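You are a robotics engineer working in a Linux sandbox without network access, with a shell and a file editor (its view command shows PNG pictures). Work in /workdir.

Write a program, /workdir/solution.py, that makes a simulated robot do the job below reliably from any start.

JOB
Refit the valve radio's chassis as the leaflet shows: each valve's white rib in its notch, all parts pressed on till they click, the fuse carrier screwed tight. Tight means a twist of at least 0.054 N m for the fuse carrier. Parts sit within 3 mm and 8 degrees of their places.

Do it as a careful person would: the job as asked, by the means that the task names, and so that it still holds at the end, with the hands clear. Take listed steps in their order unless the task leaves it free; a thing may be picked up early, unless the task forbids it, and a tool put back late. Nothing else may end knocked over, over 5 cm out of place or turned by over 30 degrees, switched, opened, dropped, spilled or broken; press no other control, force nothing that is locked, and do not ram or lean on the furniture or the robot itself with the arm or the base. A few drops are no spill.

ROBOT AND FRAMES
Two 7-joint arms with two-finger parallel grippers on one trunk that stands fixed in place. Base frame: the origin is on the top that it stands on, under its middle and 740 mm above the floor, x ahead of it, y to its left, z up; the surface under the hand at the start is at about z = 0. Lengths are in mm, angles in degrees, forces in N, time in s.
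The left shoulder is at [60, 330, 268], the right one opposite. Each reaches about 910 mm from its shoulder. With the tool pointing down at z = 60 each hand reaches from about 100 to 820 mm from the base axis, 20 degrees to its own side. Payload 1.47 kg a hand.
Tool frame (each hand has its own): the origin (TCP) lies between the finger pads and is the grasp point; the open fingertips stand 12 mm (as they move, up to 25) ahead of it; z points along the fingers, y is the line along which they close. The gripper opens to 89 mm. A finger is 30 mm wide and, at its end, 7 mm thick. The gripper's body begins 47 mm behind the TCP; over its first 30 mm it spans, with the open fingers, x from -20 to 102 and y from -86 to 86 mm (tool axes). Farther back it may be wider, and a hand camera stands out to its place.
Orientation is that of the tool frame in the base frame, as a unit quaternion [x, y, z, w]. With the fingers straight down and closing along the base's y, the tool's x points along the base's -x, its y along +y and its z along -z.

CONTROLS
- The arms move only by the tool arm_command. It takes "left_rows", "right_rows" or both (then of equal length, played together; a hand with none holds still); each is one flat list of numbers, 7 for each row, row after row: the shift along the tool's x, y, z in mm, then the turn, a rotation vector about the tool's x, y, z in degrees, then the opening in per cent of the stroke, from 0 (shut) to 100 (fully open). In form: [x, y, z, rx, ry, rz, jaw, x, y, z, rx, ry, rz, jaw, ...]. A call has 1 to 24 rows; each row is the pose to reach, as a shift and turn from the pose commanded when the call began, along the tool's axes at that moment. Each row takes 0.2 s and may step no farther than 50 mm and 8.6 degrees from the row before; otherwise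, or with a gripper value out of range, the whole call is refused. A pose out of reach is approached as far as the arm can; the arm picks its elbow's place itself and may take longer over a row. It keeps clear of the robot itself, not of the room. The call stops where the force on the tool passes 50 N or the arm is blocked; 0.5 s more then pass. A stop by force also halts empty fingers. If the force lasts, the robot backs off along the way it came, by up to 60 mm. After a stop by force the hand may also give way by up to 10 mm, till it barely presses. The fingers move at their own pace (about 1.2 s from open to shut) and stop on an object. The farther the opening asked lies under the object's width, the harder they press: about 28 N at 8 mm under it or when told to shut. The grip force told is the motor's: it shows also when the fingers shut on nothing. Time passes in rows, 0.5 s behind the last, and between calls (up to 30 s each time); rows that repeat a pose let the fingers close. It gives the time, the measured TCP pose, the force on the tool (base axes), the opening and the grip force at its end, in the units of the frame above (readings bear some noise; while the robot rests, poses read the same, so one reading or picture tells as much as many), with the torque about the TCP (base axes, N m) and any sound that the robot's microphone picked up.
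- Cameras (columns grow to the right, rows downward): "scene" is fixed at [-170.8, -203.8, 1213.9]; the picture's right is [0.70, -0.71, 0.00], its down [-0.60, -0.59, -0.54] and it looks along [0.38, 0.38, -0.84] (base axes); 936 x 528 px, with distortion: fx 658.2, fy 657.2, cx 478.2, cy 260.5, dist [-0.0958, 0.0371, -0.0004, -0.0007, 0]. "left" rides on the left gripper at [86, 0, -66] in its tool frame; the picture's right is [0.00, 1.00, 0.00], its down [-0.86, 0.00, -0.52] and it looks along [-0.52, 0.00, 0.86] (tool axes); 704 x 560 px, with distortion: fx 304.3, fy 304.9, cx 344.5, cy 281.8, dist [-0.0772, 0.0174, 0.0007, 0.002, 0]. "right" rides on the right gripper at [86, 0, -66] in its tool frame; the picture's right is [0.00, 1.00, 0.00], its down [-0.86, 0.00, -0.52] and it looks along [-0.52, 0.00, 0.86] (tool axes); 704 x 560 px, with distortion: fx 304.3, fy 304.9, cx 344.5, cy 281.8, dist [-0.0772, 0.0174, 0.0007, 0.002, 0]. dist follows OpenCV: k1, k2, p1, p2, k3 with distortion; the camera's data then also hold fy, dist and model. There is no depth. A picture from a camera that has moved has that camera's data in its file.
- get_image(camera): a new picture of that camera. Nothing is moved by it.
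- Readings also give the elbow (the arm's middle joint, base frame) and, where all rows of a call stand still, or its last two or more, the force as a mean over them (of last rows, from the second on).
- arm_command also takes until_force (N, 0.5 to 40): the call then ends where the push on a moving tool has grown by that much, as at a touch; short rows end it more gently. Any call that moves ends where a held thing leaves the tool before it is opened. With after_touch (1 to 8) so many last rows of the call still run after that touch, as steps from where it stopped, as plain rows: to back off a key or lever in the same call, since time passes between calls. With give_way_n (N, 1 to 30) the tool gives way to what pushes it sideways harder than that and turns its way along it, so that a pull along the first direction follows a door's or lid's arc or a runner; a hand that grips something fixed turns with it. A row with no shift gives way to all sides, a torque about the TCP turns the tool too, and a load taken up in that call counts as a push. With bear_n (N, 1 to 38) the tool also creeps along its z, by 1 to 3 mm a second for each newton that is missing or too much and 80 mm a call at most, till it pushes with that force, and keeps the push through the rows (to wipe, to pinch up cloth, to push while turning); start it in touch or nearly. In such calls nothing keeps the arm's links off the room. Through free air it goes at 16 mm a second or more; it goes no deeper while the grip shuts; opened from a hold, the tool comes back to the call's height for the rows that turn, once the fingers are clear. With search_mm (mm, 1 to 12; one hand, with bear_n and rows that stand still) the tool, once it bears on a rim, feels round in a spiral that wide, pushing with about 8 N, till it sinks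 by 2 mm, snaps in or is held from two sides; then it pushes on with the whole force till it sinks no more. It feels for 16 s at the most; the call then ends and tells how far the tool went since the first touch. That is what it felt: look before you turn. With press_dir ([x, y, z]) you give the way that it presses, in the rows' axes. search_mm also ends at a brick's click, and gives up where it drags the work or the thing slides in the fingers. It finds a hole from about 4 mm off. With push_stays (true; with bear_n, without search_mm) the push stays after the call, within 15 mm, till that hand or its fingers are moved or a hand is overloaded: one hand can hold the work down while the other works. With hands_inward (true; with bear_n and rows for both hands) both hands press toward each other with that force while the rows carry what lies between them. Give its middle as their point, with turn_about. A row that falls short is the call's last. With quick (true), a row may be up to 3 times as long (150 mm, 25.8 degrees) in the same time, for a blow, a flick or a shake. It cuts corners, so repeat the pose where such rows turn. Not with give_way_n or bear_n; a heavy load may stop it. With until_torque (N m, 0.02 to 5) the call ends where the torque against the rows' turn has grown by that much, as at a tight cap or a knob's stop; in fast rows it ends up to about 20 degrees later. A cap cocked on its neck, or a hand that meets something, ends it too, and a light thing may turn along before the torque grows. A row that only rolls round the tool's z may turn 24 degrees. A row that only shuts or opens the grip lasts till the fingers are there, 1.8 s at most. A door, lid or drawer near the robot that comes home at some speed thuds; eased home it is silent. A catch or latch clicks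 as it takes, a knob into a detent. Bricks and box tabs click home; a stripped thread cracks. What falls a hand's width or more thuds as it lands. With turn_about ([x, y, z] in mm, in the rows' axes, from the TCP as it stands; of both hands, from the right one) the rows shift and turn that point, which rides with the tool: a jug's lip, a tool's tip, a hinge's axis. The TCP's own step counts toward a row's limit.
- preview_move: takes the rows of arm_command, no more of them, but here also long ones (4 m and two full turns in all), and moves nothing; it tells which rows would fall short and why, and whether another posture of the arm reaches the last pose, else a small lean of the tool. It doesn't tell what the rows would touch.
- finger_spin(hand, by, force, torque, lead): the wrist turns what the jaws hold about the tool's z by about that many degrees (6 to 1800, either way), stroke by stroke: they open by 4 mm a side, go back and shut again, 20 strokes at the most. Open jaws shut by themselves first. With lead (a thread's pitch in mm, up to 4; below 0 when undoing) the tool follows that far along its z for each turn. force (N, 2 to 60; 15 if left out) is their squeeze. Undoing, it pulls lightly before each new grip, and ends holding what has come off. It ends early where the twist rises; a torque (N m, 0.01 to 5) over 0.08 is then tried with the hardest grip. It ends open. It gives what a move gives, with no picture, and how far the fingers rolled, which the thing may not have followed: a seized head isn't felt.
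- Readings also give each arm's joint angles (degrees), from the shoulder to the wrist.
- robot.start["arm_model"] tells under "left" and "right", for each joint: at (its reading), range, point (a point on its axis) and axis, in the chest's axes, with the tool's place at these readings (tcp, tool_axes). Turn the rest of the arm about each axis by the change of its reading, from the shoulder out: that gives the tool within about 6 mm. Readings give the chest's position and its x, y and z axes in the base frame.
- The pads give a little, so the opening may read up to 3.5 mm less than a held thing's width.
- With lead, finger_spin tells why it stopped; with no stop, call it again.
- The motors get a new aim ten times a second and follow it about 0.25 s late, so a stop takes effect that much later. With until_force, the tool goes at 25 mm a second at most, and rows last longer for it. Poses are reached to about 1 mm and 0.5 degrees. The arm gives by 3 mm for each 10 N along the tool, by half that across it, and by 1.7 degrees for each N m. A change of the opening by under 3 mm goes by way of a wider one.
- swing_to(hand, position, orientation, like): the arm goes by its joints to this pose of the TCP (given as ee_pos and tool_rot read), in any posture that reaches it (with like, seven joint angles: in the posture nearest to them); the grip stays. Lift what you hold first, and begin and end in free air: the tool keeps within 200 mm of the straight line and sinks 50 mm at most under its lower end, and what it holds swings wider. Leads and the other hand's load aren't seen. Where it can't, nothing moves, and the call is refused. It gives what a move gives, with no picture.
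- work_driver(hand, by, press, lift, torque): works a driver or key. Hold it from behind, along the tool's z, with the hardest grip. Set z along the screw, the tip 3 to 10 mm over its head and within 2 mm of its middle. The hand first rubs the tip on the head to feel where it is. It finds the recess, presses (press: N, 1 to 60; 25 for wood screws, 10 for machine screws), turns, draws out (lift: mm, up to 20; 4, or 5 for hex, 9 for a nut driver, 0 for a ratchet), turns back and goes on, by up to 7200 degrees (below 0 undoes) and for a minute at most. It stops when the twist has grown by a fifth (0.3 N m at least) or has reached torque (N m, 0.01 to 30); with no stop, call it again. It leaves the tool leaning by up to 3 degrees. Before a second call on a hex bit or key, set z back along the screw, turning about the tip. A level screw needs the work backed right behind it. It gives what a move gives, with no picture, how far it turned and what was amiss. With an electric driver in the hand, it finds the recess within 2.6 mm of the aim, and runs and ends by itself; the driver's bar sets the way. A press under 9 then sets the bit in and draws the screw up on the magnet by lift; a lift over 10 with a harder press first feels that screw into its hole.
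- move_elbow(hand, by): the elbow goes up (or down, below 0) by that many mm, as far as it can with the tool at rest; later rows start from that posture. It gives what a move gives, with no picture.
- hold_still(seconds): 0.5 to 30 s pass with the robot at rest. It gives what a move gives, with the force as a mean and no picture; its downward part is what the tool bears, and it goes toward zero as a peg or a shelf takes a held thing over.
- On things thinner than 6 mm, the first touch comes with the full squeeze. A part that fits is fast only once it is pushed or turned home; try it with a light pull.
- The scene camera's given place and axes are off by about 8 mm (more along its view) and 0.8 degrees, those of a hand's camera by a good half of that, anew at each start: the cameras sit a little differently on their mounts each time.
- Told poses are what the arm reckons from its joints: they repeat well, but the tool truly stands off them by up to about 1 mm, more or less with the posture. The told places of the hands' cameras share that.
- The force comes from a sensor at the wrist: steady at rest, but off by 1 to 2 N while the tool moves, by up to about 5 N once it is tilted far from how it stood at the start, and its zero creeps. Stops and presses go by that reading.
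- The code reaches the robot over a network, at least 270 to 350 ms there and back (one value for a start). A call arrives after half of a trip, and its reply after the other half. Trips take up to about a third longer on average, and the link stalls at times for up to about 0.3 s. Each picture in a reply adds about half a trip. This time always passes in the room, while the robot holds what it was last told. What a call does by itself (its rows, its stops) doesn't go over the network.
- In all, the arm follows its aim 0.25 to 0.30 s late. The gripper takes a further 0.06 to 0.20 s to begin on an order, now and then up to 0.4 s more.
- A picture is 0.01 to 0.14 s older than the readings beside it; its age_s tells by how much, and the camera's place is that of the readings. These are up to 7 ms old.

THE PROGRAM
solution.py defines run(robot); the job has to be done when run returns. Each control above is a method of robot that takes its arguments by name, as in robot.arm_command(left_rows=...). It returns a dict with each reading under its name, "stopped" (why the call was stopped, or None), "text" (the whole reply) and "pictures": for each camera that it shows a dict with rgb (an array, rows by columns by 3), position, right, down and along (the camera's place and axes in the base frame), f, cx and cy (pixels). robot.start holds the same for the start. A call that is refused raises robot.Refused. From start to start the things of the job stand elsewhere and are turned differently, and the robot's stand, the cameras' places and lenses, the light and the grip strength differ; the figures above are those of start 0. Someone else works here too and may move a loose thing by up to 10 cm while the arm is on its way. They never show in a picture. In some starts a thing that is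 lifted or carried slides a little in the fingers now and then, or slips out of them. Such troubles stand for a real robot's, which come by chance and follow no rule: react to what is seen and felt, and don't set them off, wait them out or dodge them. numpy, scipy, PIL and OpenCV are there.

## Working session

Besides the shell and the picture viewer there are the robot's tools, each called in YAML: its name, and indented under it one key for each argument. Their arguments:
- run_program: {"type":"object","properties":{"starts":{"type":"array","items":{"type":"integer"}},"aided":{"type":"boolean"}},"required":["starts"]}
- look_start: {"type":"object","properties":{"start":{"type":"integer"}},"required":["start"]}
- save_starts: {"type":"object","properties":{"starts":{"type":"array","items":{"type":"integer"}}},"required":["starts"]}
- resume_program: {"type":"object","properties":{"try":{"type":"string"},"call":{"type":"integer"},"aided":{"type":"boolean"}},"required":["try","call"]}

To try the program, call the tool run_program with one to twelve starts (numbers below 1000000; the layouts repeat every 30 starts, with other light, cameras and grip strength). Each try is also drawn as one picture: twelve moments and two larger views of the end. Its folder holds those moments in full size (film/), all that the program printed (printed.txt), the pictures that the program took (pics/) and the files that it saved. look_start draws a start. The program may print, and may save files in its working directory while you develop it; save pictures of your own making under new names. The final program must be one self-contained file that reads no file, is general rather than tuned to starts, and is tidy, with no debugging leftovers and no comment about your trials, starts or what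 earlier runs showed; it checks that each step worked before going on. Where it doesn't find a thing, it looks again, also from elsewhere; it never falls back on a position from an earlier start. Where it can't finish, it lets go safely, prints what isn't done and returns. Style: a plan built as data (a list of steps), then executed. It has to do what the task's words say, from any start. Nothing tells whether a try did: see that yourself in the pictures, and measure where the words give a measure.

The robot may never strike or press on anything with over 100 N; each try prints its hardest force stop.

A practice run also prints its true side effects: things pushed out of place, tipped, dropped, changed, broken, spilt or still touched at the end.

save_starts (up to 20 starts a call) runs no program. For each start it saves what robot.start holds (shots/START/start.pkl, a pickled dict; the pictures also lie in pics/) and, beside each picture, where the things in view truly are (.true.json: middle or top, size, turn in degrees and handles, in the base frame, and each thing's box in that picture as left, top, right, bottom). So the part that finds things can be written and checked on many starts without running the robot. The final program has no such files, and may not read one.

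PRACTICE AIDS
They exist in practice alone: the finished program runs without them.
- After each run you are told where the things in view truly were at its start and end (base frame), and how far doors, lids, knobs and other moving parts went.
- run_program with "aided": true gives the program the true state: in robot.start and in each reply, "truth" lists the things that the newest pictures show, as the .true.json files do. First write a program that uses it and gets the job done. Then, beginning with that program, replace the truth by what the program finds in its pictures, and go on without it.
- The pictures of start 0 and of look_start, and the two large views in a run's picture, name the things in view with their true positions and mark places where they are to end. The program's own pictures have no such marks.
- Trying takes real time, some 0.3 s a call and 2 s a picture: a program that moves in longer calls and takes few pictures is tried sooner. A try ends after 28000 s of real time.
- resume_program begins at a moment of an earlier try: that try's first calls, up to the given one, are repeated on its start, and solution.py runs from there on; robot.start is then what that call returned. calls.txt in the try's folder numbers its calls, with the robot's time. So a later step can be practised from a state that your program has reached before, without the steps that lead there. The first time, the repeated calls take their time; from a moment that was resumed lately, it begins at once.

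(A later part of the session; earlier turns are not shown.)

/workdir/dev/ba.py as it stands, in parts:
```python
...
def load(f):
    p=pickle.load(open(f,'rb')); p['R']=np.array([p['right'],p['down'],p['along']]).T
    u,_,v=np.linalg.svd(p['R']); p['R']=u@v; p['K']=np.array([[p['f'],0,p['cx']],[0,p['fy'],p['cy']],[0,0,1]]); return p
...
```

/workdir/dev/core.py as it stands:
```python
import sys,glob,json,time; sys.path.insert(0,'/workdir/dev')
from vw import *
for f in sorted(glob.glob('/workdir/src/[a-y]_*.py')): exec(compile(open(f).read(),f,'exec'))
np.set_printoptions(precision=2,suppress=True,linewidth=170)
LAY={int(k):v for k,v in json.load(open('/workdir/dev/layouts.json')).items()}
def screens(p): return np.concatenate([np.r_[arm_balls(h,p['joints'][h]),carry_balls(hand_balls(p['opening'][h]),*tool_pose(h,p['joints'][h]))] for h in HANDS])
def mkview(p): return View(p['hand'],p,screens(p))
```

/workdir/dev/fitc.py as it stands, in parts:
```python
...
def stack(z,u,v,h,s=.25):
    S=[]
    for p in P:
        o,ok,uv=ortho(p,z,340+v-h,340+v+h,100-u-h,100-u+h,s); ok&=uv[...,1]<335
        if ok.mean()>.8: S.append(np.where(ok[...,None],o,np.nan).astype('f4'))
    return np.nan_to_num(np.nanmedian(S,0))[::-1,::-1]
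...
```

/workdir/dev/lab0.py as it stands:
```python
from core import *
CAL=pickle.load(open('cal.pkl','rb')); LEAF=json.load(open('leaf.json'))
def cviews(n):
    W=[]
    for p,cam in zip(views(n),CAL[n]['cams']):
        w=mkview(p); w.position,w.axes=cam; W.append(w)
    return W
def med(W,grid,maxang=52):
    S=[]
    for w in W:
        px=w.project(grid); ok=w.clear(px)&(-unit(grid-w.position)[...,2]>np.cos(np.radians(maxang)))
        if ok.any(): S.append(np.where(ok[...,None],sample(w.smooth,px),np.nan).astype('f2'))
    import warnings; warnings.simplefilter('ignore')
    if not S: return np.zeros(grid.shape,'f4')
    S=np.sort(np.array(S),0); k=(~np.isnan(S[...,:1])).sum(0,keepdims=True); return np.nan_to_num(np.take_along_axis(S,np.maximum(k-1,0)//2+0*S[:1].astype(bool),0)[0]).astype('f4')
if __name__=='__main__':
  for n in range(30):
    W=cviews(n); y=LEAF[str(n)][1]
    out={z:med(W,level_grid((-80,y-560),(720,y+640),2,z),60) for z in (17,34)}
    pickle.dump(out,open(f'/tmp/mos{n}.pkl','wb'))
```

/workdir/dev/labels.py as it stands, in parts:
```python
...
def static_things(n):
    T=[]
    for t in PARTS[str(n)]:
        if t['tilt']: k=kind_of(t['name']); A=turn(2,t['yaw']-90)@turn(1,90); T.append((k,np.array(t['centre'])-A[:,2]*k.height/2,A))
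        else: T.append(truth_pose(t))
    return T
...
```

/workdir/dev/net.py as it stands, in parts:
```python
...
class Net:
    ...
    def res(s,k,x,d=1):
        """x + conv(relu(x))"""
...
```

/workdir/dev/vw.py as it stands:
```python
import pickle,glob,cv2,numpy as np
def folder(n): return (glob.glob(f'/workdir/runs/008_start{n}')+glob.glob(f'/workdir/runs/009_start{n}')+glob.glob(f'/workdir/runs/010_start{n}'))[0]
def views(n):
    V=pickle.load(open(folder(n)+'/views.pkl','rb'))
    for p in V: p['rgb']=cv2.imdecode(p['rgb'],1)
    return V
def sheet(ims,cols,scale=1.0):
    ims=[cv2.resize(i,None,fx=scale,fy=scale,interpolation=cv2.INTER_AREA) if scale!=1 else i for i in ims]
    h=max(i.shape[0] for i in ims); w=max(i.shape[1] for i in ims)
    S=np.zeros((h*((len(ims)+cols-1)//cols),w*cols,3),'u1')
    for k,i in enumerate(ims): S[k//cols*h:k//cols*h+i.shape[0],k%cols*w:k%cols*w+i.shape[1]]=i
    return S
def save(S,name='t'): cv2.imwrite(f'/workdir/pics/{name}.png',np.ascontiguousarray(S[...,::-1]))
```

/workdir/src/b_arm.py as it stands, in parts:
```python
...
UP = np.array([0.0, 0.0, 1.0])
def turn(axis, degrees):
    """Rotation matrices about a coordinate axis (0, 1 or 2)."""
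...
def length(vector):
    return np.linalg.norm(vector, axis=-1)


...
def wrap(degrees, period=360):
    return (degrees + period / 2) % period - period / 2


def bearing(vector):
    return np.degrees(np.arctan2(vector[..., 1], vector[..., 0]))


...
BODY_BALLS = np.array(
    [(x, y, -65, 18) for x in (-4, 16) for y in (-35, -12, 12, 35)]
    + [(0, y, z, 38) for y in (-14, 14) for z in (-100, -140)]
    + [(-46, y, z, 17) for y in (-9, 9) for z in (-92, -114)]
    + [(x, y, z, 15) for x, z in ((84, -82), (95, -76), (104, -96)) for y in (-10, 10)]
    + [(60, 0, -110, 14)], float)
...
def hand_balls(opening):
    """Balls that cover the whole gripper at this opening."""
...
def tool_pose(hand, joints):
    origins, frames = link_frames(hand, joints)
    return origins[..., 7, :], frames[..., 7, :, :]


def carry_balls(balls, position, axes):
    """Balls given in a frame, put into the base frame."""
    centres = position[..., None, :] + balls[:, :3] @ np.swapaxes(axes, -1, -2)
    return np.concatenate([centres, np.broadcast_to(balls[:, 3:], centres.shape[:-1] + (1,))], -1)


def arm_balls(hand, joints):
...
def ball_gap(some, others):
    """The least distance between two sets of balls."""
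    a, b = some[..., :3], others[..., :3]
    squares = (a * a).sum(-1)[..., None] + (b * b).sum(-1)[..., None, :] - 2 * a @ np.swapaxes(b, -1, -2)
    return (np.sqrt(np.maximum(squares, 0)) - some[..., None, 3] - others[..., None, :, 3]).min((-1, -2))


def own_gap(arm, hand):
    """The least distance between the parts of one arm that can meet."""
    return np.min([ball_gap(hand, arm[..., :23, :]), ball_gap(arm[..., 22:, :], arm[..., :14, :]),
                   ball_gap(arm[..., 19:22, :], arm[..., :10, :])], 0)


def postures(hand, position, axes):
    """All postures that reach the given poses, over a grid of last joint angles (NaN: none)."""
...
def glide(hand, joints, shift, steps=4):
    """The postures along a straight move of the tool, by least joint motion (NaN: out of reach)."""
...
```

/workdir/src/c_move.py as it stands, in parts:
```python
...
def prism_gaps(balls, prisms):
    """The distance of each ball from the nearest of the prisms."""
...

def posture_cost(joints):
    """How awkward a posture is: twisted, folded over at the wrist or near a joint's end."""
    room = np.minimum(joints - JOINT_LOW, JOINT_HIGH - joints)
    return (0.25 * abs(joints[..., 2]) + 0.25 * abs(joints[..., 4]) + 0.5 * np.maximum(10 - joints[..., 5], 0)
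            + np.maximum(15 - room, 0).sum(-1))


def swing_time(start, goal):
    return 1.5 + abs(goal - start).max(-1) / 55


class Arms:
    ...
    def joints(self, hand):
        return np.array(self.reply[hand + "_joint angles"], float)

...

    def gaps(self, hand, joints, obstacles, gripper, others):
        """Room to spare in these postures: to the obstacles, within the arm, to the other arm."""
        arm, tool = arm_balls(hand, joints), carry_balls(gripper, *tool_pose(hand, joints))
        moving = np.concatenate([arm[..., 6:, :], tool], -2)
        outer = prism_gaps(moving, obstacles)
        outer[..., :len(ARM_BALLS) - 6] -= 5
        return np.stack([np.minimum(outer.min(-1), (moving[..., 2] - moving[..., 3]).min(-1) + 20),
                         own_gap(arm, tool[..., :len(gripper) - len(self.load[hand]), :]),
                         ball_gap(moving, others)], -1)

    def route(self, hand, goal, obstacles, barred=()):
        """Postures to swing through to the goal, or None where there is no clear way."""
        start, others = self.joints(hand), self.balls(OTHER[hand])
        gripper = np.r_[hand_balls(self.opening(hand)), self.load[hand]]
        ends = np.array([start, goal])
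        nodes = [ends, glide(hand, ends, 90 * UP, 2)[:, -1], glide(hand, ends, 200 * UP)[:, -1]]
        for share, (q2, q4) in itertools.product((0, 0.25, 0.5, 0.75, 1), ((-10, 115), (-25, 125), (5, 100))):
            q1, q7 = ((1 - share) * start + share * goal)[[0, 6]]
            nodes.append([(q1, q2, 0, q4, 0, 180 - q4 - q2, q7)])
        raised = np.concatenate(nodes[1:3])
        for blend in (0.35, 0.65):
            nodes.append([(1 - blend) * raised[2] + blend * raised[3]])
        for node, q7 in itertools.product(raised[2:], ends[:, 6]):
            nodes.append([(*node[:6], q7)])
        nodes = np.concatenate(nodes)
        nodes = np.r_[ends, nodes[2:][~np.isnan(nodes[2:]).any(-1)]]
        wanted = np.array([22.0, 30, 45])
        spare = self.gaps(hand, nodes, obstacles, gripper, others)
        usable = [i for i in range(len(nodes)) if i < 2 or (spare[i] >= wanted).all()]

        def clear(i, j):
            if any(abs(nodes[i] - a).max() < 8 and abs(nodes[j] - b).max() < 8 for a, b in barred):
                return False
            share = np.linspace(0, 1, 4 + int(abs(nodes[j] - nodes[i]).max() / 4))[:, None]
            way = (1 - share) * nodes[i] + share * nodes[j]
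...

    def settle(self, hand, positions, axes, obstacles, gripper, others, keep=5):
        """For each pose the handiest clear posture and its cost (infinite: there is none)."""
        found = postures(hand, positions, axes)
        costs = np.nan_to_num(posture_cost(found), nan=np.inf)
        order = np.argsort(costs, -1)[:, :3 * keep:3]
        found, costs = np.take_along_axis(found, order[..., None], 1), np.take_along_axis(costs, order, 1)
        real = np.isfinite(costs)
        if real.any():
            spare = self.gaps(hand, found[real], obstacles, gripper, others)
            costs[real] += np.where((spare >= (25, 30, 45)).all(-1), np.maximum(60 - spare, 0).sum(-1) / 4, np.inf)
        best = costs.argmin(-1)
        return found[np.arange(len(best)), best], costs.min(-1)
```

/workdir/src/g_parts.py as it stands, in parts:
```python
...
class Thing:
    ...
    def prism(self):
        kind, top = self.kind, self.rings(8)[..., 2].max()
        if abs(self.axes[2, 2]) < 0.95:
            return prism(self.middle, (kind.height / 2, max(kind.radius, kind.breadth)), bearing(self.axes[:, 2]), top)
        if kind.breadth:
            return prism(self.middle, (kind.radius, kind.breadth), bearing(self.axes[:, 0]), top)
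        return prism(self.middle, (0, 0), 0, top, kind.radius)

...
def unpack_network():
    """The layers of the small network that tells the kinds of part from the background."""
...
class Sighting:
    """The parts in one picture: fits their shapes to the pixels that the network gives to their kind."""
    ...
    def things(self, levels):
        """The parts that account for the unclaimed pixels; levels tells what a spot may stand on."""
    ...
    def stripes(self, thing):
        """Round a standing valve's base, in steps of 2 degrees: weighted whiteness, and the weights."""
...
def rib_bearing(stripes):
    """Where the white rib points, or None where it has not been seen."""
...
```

View /workdir/pics/t.png

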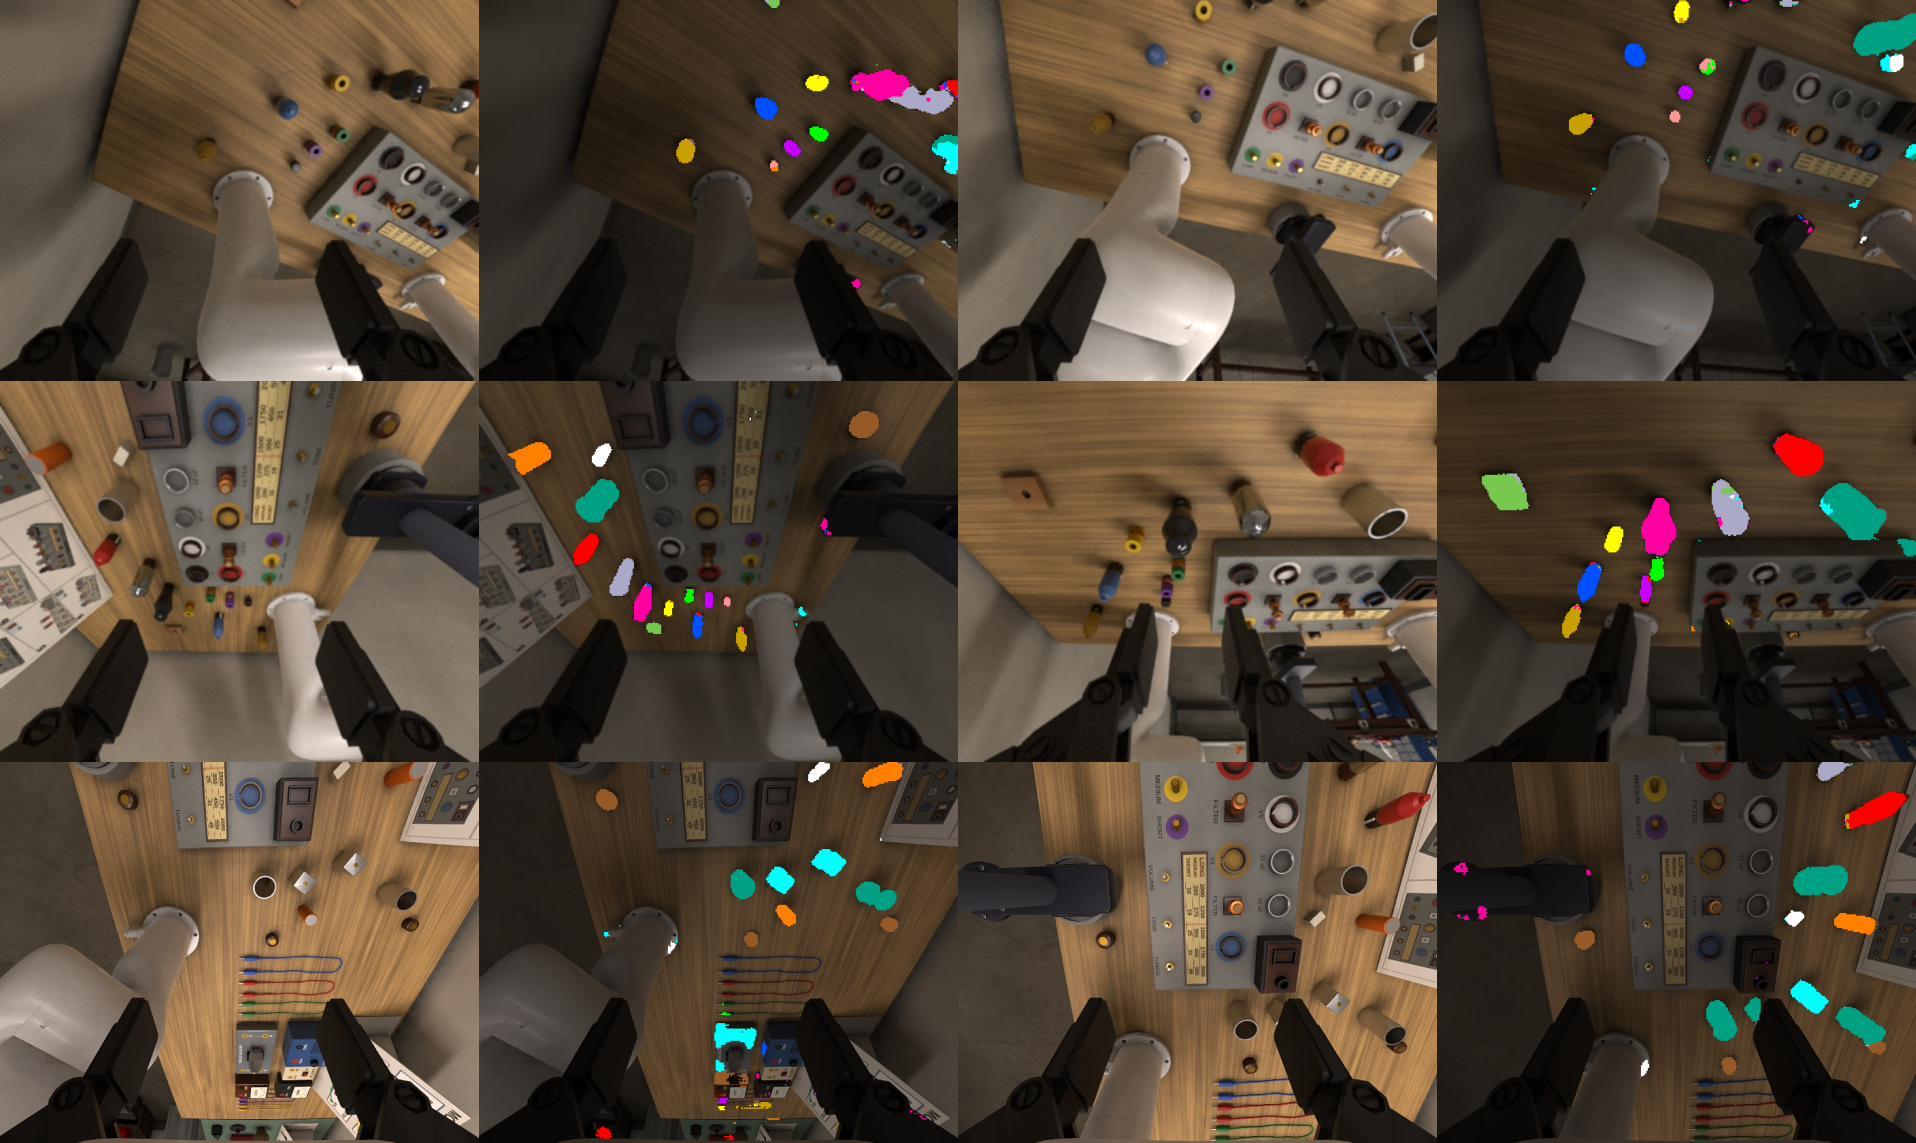

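```bash
cd /workdir; HOLD='[3,13,23]' OMP_NUM_THREADS=1 OPENBLAS_NUM_THREADS=1 nohup nice python3 dev/net.py dev/w2.pkl 45000 0.007 dev/w1.pkl > /tmp/train2.log 2>&1 &
cd /workdir/dev; cat > t10.py <<'EOF'
from labels import *
layers=unpack_network()
def fixed_prisms(st):
    c=st[12:15]; y=st[15]; R=turn(2,y)
    return [prism(c,PLATE_HALF,y,45),prism(c+R@[128,76,0],(39,25),y,82)]+MAST
for n in map(int,sys.argv[1:]):
    T=static_things(n); st=CAL[n]['state']; fx=fixed_prisms(st); res=[]; fp=[]; tt=0; ribs={}
    def levels(spot):
        l=abs((spot-st[12:15])@turn(2,st[15]))[:2]-PLATE_HALF
        return ([0.] if l.max()>-25 else [])+([45.] if l.max()<25 else [])
    W=cviews(n); seen=np.zeros(len(T),int)
    for vi,w in enumerate(W):
        t=time.time(); S=Sighting(w,layers,fx); F=S.things(levels); tt+=time.time()-t
        for f in F:
            d=[length(f.foot-ft) if k is f.kind else 1e3 for k,ft,A in T]; j=np.argmin(d); dist=length(f.middle-w.position)
            if d[j]<20 and f.standing==(T[j][2][2,2]>.9):
                seen[j]+=1; ye=wrap(bearing(f.axes[:,0])-bearing(T[j][2][:,0]),360/f.kind.symmetry) if f.kind.breadth else 0
                res.append((d[j],f.doubt,dist,ye,KINDS.index(f.kind)))
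                if f.kind.symmetry==1 and f.standing:
                    s=S.stripes(f); r=rib_bearing(s); ribs[j]=ribs.get(j,0)+s
                    if r is not None and abs(wrap(r-bearing(T[j][2][:,0])))>5: print('   rib',vi,f.kind.name,round(wrap(r-bearing(T[j][2][:,0]))),round(dist))
            else:
                j=np.argmin([length(f.foot-ft) for k,ft,A in T])
                print('  FP',vi,f.kind.name,f.foot.round(),'stand' if f.standing else 'lie','doubt %.1f dist %d'%(f.doubt,dist),'near',T[j][0].name,round(length(f.foot-T[j][1])))
    r=np.array(res); near=r[:,2]<320
    print(n,len(r),'t %.2f'%(tt/len(W)),'near',np.percentile(r[near,0],[50,90,100]),'far',np.percentile(r[~near,0],[50,90,100]),'err/doubt',np.percentile(r[:,0]/r[:,1],[50,90,100]),'yaw',np.percentile(abs(r[r[:,3]!=0,3]),[50,90,100]),seen)
    print('  ribs',[None if rib_bearing(s) is None else round(wrap(rib_bearing(s)-bearing(T[j][2][:,0])),1) for j,s in ribs.items()])
EOF
OMP_NUM_THREADS=1 python3 t10.py 3 13 23
```

```text
  FP 0 square filter can [380.  13.  15.] lie doubt 11.6 dist 608 near screening can 16
   rib 0 black valve -18 409
   rib 1 red valve -166 466
  FP 1 screening can [ 409. -160.   19.] lie doubt 4.9 dist 700 near square filter can 25
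  FP 2 fuse carrier [268. 259.   0.] stand doubt 1.8 dist 391 near green coil 4
  FP 2 square filter can [ 256. -194.    0.] stand doubt 37.2 dist 629 near screening can 20
  FP 3 square filter can [ 343. -143.   45.] stand doubt 4.0 dist 656 near square filter can 81
   rib 3 red valve -173 470
  FP 3 silver valve [366. 235.   0.] stand doubt 10.2 dist 407 near black valve 14
   rib 3 black valve -164 401
  FP 3 screening can [ 514. -225.   19.] lie doubt 5.4 dist 766 near screening can 21
   rib 5 red valve -7 431
  FP 7 white voltage link [ -32. -399.    7.] lie doubt 13.4 dist 723 near brown knob 323
  FP 7 orange capacitor [ 351. -290.   12.] lie doubt 9.1 dist 638 near orange capacitor 20
  FP 7 red valve [ 238. -414.   14.] lie doubt 14.1 dist 739 near brown knob 87
  FP 8 fuse carrier [266. 258.   0.] stand doubt 1.4 dist 232 near green coil 2
  FP 10 fuse carrier [185. 283.  10.] lie doubt 3.1 dist 414 near fuse carrier 14
  FP 10 square filter can [386. 176.   0.] stand doubt 2.4 dist 267 near silver valve 5
  FP 13 blue valve [241. 336.  14.] lie doubt 31.2 dist 667 near blue valve 36
   rib 13 black valve 11 593
  FP 15 white voltage link [ 102. -352.    0.] stand doubt 9.4 dist 477 near brown knob 184
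  FP 16 green coil [264. 264.  10.] lie doubt 36.3 dist 639 near green coil 13
   rib 16 red valve 8 512
   rib 17 black valve 6 454
  FP 17 black valve [386. 169.  20.] lie doubt 13.9 dist 479 near silver valve 21
  FP 18 green coil [265. 212.  45.] stand doubt 2.2 dist 351 near green coil 64
  FP 18 blue valve [253. 353.  14.] lie doubt 4.2 dist 517 near blue valve 21
  FP 19 yellow coil [320. 293.  10.] lie doubt 34.9 dist 454 near yellow coil 26
  FP 20 white voltage link [ 107. -337.    0.] stand doubt 11.9 dist 473 near brown knob 179
  FP 24 orange capacitor [428. -60.  12.] lie doubt 38.0 dist 351 near orange capacitor 36
   rib 25 red valve 6 260
  FP 25 silver valve [388. 225.   0.] stand doubt 20.1 dist 313 near black valve 34
3 270 t 0.50 near [1.17 1.9  3.93] far [1.08 2.61 8.67] err/doubt [0.5 1.4 3.8] yaw [ 3.65 22.21 36.89] [14 17 11 12 12 13 13 15 12 15 14 11 12 14 15 14 11 10 11 16  8]
  ribs [None, None, np.float64(-0.5), np.float64(6.1), np.float64(0.5)]
   rib 0 red valve -31 463
  FP 2 square filter can [ 203. -241.    0.] stand doubt 35.1 dist 640 near screening can 13
   rib 2 red valve -126 503
  FP 3 yellow coil [412. 507.   0.] stand doubt 24.0 dist 482 near gold valve 7
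  FP 3 square filter can [ 347. -125.    0.] stand doubt 38.4 dist 478 near screening can 19
   rib 3 silver valve 5 426
  FP 3 screening can [ 464. -144.   19.] lie doubt 37.5 dist 536 near screening can 54
  FP 4 red valve [397. 256.  45.] stand doubt 7.1 dist 419 near red valve 76
  FP 4 silver valve [291. 400.   0.] stand doubt 10.4 dist 519 near black valve 41
  FP 5 black valve [291. 469.  20.] lie doubt 10.6 dist 566 near silver valve 27
  FP 7 brown knob [ 388. -365.   14.] lie doubt 13.2 dist 691 near screening can 195
  FP 7 square filter can [ 457. -149.   15.] lie doubt 38.2 dist 559 near screening can 50
  FP 8 fuse carrier [103. 489.  10.] lie doubt 4.7 dist 479 near fuse carrier 12
   rib 8 red valve 123 346
  FP 9 silver valve [ 70. -40.  16.] lie doubt 37.7 dist 702 near brown knob 64
  FP 9 screening can [120. 183.  19.] lie doubt 27.4 dist 477 near square filter can 22
   rib 10 black valve -119 380
  FP 11 white voltage link [108.  36.   7.] lie doubt 3.9 dist 552 near white voltage link 12
  FP 13 purple coil [178. 459.  10.] lie doubt 7.8 dist 749 near purple coil 14
  FP 13 white voltage link [ -29. -324.    0.] stand doubt 8.7 dist 520 near brown knob 131
  FP 14 fuse carrier [277. 357.   0.] stand doubt 43.1 dist 709 near black valve 5
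  FP 14 square filter can [  59. -196.   15.] lie doubt 14.3 dist 556 near brown knob 29
  FP 14 red valve [430. 295.  14.] lie doubt 6.0 dist 662 near red valve 19
  FP 16 fuse carrier [340. 356.   0.] stand doubt 29.1 dist 692 near blue valve 10
  FP 16 red valve [430. 283.  14.] lie doubt 6.4 dist 658 near red valve 29
  FP 16 black valve [285. 334.  20.] lie doubt 10.4 dist 718 near black valve 36
  FP 17 red valve [399. 257.  45.] stand doubt 7.0 dist 400 near red valve 74
  FP 17 screening can [126. 175.   0.] stand doubt 5.5 dist 382 near square filter can 7
  FP 18 green coil [431. 426.  10.] lie doubt 6.0 dist 536 near green coil 11
  FP 18 fuse carrier [ 96. 493.  10.] lie doubt 5.2 dist 668 near fuse carrier 10
  FP 18 black valve [285. 343.  20.] lie doubt 9.5 dist 500 near black valve 29
  FP 19 square filter can [-43. 344.  15.] lie doubt 15.8 dist 613 near yellow coil 195
  FP 20 screening can [ 124. -156.   19.] lie doubt 35.7 dist 520 near square filter can 48
  FP 22 green coil [428. 410.  10.] lie doubt 9.5 dist 682 near green coil 16
  FP 22 red valve [420. 287.   0.] stand doubt 14.1 dist 546 near red valve 22
  FP 23 brown knob [276. 460.   0.] stand doubt 5.4 dist 746 near silver valve 3
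  FP 23 yellow coil [ 38. 166.  10.] lie doubt 9.8 dist 460 near yellow coil 11
  FP 23 black valve [286. 402.  20.] lie doubt 12.8 dist 740 near black valve 46
  FP 23 black valve [260. 324.  20.] lie doubt 12.2 dist 665 near black valve 46
  FP 23 screening can [118. 179.   0.] stand doubt 8.4 dist 453 near square filter can 6
13 243 t 0.51 near [1.29 2.22 3.47] far [ 1.57  3.77 10.67] err/doubt [0.58 1.63 3.81] yaw [ 4.33 19.78 60.05] [ 8 14 10 10 14 10 18  9 14  9 16 11  6 16  9 13 11 11 10 13 11]
  ribs [None, None, np.float64(-3.8), np.float64(2.3), np.float64(-0.8)]
  FP 1 white voltage link [ 28. 364.   0.] stand doubt 7.2 dist 631 near black valve 143
  FP 1 white voltage link [152. 113.   7.] lie doubt 9.5 dist 699 near square filter can 70
  FP 2 screening can [92. 70. 19.] lie doubt 3.6 dist 630 near screening can 26
  FP 3 square filter can [195. 176.  15.] lie doubt 2.4 dist 517 near square filter can 17
   rib 3 black valve -8 462
  FP 4 orange capacitor [580. -31.  12.] lie doubt 7.0 dist 501 near orange capacitor 17
  FP 5 yellow coil [502. 567.  10.] lie doubt 8.3 dist 538 near yellow coil 15
  FP 5 gold valve [226. 474.  14.] lie doubt 6.9 dist 476 near gold valve 40
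  FP 6 screening can [221. 190.  19.] lie doubt 36.6 dist 412 near square filter can 41
  FP 8 square filter can [309. -18.  15.] lie doubt 4.3 dist 652 near square filter can 22
  FP 9 white voltage link [ 99. 293.   0.] stand doubt 14.2 dist 528 near green coil 95
  FP 9 white voltage link [ 25. 374.   7.] lie doubt 43.5 dist 550 near black valve 146
  FP 10 orange capacitor [184. -20.  12.] lie doubt 4.1 dist 565 near orange capacitor 16
  FP 10 orange capacitor [166. -82.  12.] lie doubt 14.7 dist 622 near orange capacitor 56
  FP 11 gold valve [ 82. 482.  14.] lie doubt 10.1 dist 513 near fuse carrier 32
  FP 12 square filter can [105.  72.   0.] stand doubt 8.1 dist 639 near screening can 26
  FP 12 screening can [103.  72.   0.] stand doubt 29.2 dist 638 near screening can 24
  FP 13 fuse carrier [493. 480.   0.] stand doubt 32.6 dist 622 near red valve 17
  FP 14 screening can [71. 24.  0.] stand doubt 12.3 dist 608 near screening can 34
  FP 15 brown knob [258. 469.  14.] lie doubt 12.7 dist 686 near silver valve 32
  FP 15 square filter can [268. 533.  15.] lie doubt 38.9 dist 762 near blue valve 33
  FP 17 brown knob [266. 506.   0.] stand doubt 12.0 dist 516 near silver valve 10
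  FP 17 purple coil [413. 513.  10.] lie doubt 8.9 dist 530 near purple coil 15
  FP 17 blue valve [290. 545.  14.] lie doubt 10.2 dist 576 near blue valve 15
  FP 17 gold valve [197. 484.  14.] lie doubt 10.1 dist 547 near gold valve 17
  FP 17 red valve [498. 481.  14.] lie doubt 6.7 dist 533 near red valve 20
   rib 17 red valve -61 502
  FP 18 purple coil [412. 512.  10.] lie doubt 7.5 dist 518 near purple coil 17
  FP 18 yellow coil [515. 599.  10.] lie doubt 13.4 dist 588 near yellow coil 25
  FP 18 gold valve [197. 483.  14.] lie doubt 11.0 dist 510 near gold valve 18
  FP 18 red valve [495. 480.  14.] lie doubt 4.5 dist 534 near red valve 22
   rib 18 black valve -10 383
  FP 21 square filter can [88. 52.  0.] stand doubt 4.1 dist 524 near screening can 2
  FP 23 white voltage link [372.  34.   7.] lie doubt 5.0 dist 385 near white voltage link 8
  FP 23 screening can [189. 155.   0.] stand doubt 37.6 dist 354 near square filter can 16
  FP 24 square filter can [ 220. -466.   15.] lie doubt 17.7 dist 644 near screening can 381
23 253 t 0.59 near [1.27 2.92 4.41] far [ 1.69  3.38 13.4 ] err/doubt [0.68 1.62 4.51] yaw [ 3.39 28.84 44.09] [10 11 13 11 12  8 17 14 20 13  5 11 10 13 17  9 12 13 13  9 12]
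  ribs [None, None, np.float64(-60.5), np.float64(-4.2), np.float64(-3.7)]
```

```bash
cd /workdir; python3 - <<'EOF'
import re
s=open('src/c_move.py').read()
old=s[s.index('    def gaps(self, hand'):s.index('    def route(self')]
new='''    @staticmethod
    def gaps(hand, joints, obstacles, gripper, others):
        """Room to spare in these postures: to the obstacles, within the arm, to the other arm."""
        arm, tool = arm_balls(hand, joints), carry_balls(gripper, *tool_pose(hand, joints))
        outer = np.minimum(prism_gaps(arm[..., 6:, :], obstacles).min(-1) - 10, tool_gap(tool, obstacles))
        return np.stack([outer, own_gap(arm, tool), ball_gap(np.concatenate([arm[..., 6:, :], tool], -2), others)], -1)

'''
s=s.replace(old,new)
s=s.replace('''def posture_cost(''','''def tool_gap(balls, prisms):
    """The room that a gripper has to spare; its body wants more of it than its fingers."""
    gaps = prism_gaps(balls, prisms)
    gaps[..., :len(BODY_BALLS)] -= 4
    return gaps.min(-1)


def posture_cost(''')
s=s.replace('''        nodes = [ends, glide(hand, ends, 90 * UP, 2)[:, -1], glide(hand, ends, 200 * UP)[:, -1]]
''','''        nodes = [ends] + [glide(hand, ends, np.array(shift))[:, -1]
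                          for shift in ((0, 0, 90), (0, 0, 200), (-60, -60, 50), (70, 0, 60))]
''')
s=s.replace('''            nodes.append([(*node[:6], q7)])
''','''            nodes.append([(*node[:6], q7)])
        nodes += [ends + (q1, 0, 0, 0, 0, 0, 0) for q1 in (-20, 20)]
''')
s=s.replace("wanted = np.array([22.0, 30, 45])","wanted = np.array([20.0, 30, 45])")
old=s[s.index('    def settle(self'):]
new='''    def settle(self, hand, positions, axes, obstacles, gripper, others, room=22):
        """For each pose the handiest clear posture and its cost (infinite: there is none)."""
        found = postures(hand, positions, axes)
        costs = np.nan_to_num(posture_cost(found) + 2 * swing_time(self.joints(hand), found), nan=np.inf)
        order = np.argsort(costs, -1)[:, (0, 3, 7, 12, 20)]
        found, costs = np.take_along_axis(found, order[..., None], 1), np.take_along_axis(costs, order, 1)
        real = np.isfinite(costs)
        if real.any():
            spare = self.gaps(hand, found[real], obstacles, gripper, others)
            costs[real] += np.where((spare >= (room, 30, 45)).all(-1),
                                    np.maximum((22, 60, 80) - spare, 0) @ (1, 0.4, 0.2), np.inf)
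        return found[np.arange(len(found)), costs.argmin(-1)], costs.min(-1)
'''
s=s.replace(old,new)
open('src/c_move.py','w').write(s)
EOF
cd dev; python3 - <<'EOF'
from core import *
for q in ([0,-25,0,135,0,70,0],[0,-30,0,125,0,85,0],[0,-20,0,110,0,90,0],[0,-10,0,115,0,75,0],[0,5,0,100,0,75,0]):
    p,R=tool_pose('right',np.array(q,float)); B=arm_balls('right',np.array(q,float)); print(q,p,R[:,2],(B[:,0]-B[:,3]).min(),(B[:,2]+B[:,3]).max(),own_gap(B,carry_balls(hand_balls(88),p,R)))
P=json.load(open('parts.json')); R=json.load(open('room.json')); print(R['0'], P['0'][0])
import collections
for n in range(30):
    r=R[str(n)]; c=np.array([t['centre'] for t in P[str(n)]]); 
    print(n,np.round(r['leaf']),'edge',r['edge'],r['back'],'ymin',(c[:,1].min()-r['leaf'][1]).round(),'to edge',(r['edge'][0] if isinstance(r['edge'],list) else r['edge'])-c[:,1].max().round(),'x',c[:,0].min().round(),c[:,0].max().round(), CAL if 0 else '') if n<12 else 0
EOF
tail -n 2 /tmp/train2.log; grep -n "def \|^class " e4.py
```

```text
[0, -25, 0, 135, 0, 70, 0] [ 408.11 -330.    264.42] [ 0. -0. -1.] -89.78016864966119 643.9941995309813 158.67035959010136
[0, -30, 0, 125, 0, 85, 0] [ 382.92 -330.    348.35] [-0.  0. -1.] -111.50961894323339 664.3496905198779 147.4402459358219
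[0, -20, 0, 110, 0, 90, 0] [ 427.62 -330.    391.79] [-0.  0. -1.] -67.27610981611892 707.7859954148687 142.7653219748054
[0, -10, 0, 115, 0, 75, 0] [ 487.71 -330.    304.88] [-0. -0. -1.] -27.591784508060115 663.2654136153272 155.35188615286788
[0, 5, 0, 100, 0, 75, 0] [ 564.72 -330.    294.52] [-0. -0. -1.] 8.0 652.9095827018657 155.35188615286788
{'leaf': [519.0, 347.74368758839546, -0.5], 'edge': 931.7436875883955, 'back': 735.0} {'name': 'red valve', 'centre': [134.0, 658.0, 38.0], 'size': [29.0, 30.0, 76.0], 'yaw': 126.0, 'tilt': 0}
0 [519. 348.  -0.] edge 931.7436875883955 735.0 ymin -376.0 to edge 77.74368758839546 x 63.0 585.0 
1 [518.  98.   0.] edge 677.926072958782 730.0 ymin -401.0 to edge 83.92607295878202 x 43.0 513.0 
2 [510. 250.  -1.] edge 734.2612791289218 726.0 ymin -520.0 to edge 84.26127912892184 x 136.0 578.0 
3 [510.  72.  -2.] edge 632.2761603302422 726.0 ymin -415.0 to edge 182.2761603302422 x 21.0 595.0 
4 [467. 199.   0.] edge 782.5111790999047 679.0 ymin -418.0 to edge 181.51117909990467 x 49.0 544.0 
5 [452. 124.  -0.] edge 728.2986020459601 680.0 ymin -392.0 to edge 180.29860204596014 x 57.0 490.0 
6 [473.  88.  -1.] edge 632.2573268973653 729.0 ymin -456.0 to edge 98.25732689736526 x 105.0 630.0 
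7 [453.  86.   0.] edge 681.8302364510423 685.0 ymin -306.0 to edge 123.83023645104231 x -14.0 522.0 
8 [519. 100.   0.] edge 680.0060893311384 731.0 ymin -399.0 to edge 180.00608933113836 x 102.0 644.0 
9 [492.  64.   3.] edge 632.3290826922855 720.0 ymin -378.0 to edge 118.32908269228551 x 178.0 570.0 
10 [467. 199.   0.] edge 783.241928142422 683.0 ymin -387.0 to edge 165.241928142422 x 42.0 513.0 
11 [520.  48.  -0.] edge 631.5926071872921 736.0 ymin -403.0 to edge 182.59260718729206 x 16.0 588.0 
1500 214 loss 0.2281 h 0.127 miss 0.249 fp 0.149
1750 249 loss 0.2432 h 0.125 miss 0.252 fp 0.144
3:def log(*a): print(*a,file=LOG,flush=True)
4:class Spy:
5:    def __init__(s,r): s.r=r; s.start=r.start; s.Refused=r.Refused; s.calls=[]
6:    def __getattr__(s,n):
7:        def f(**kw):
18:def best(b,h,p,R):
24:def swing(b,h,p,R):
31:def C(u,v,z): return np.array([340+v,100-u,z*1.])
32:def pct(w): return max(0,min(100,w/.89))
33:def pick(b,h,name,xy,z,yaw,w):
37:def put(b,h,name,t,z_touch,z_seat,yaw,w,search=False,off=(0,0),release=True):
50:def let(b,h,name,w):
52:def run(robot):
74:        def view(name,t,d=170):
```

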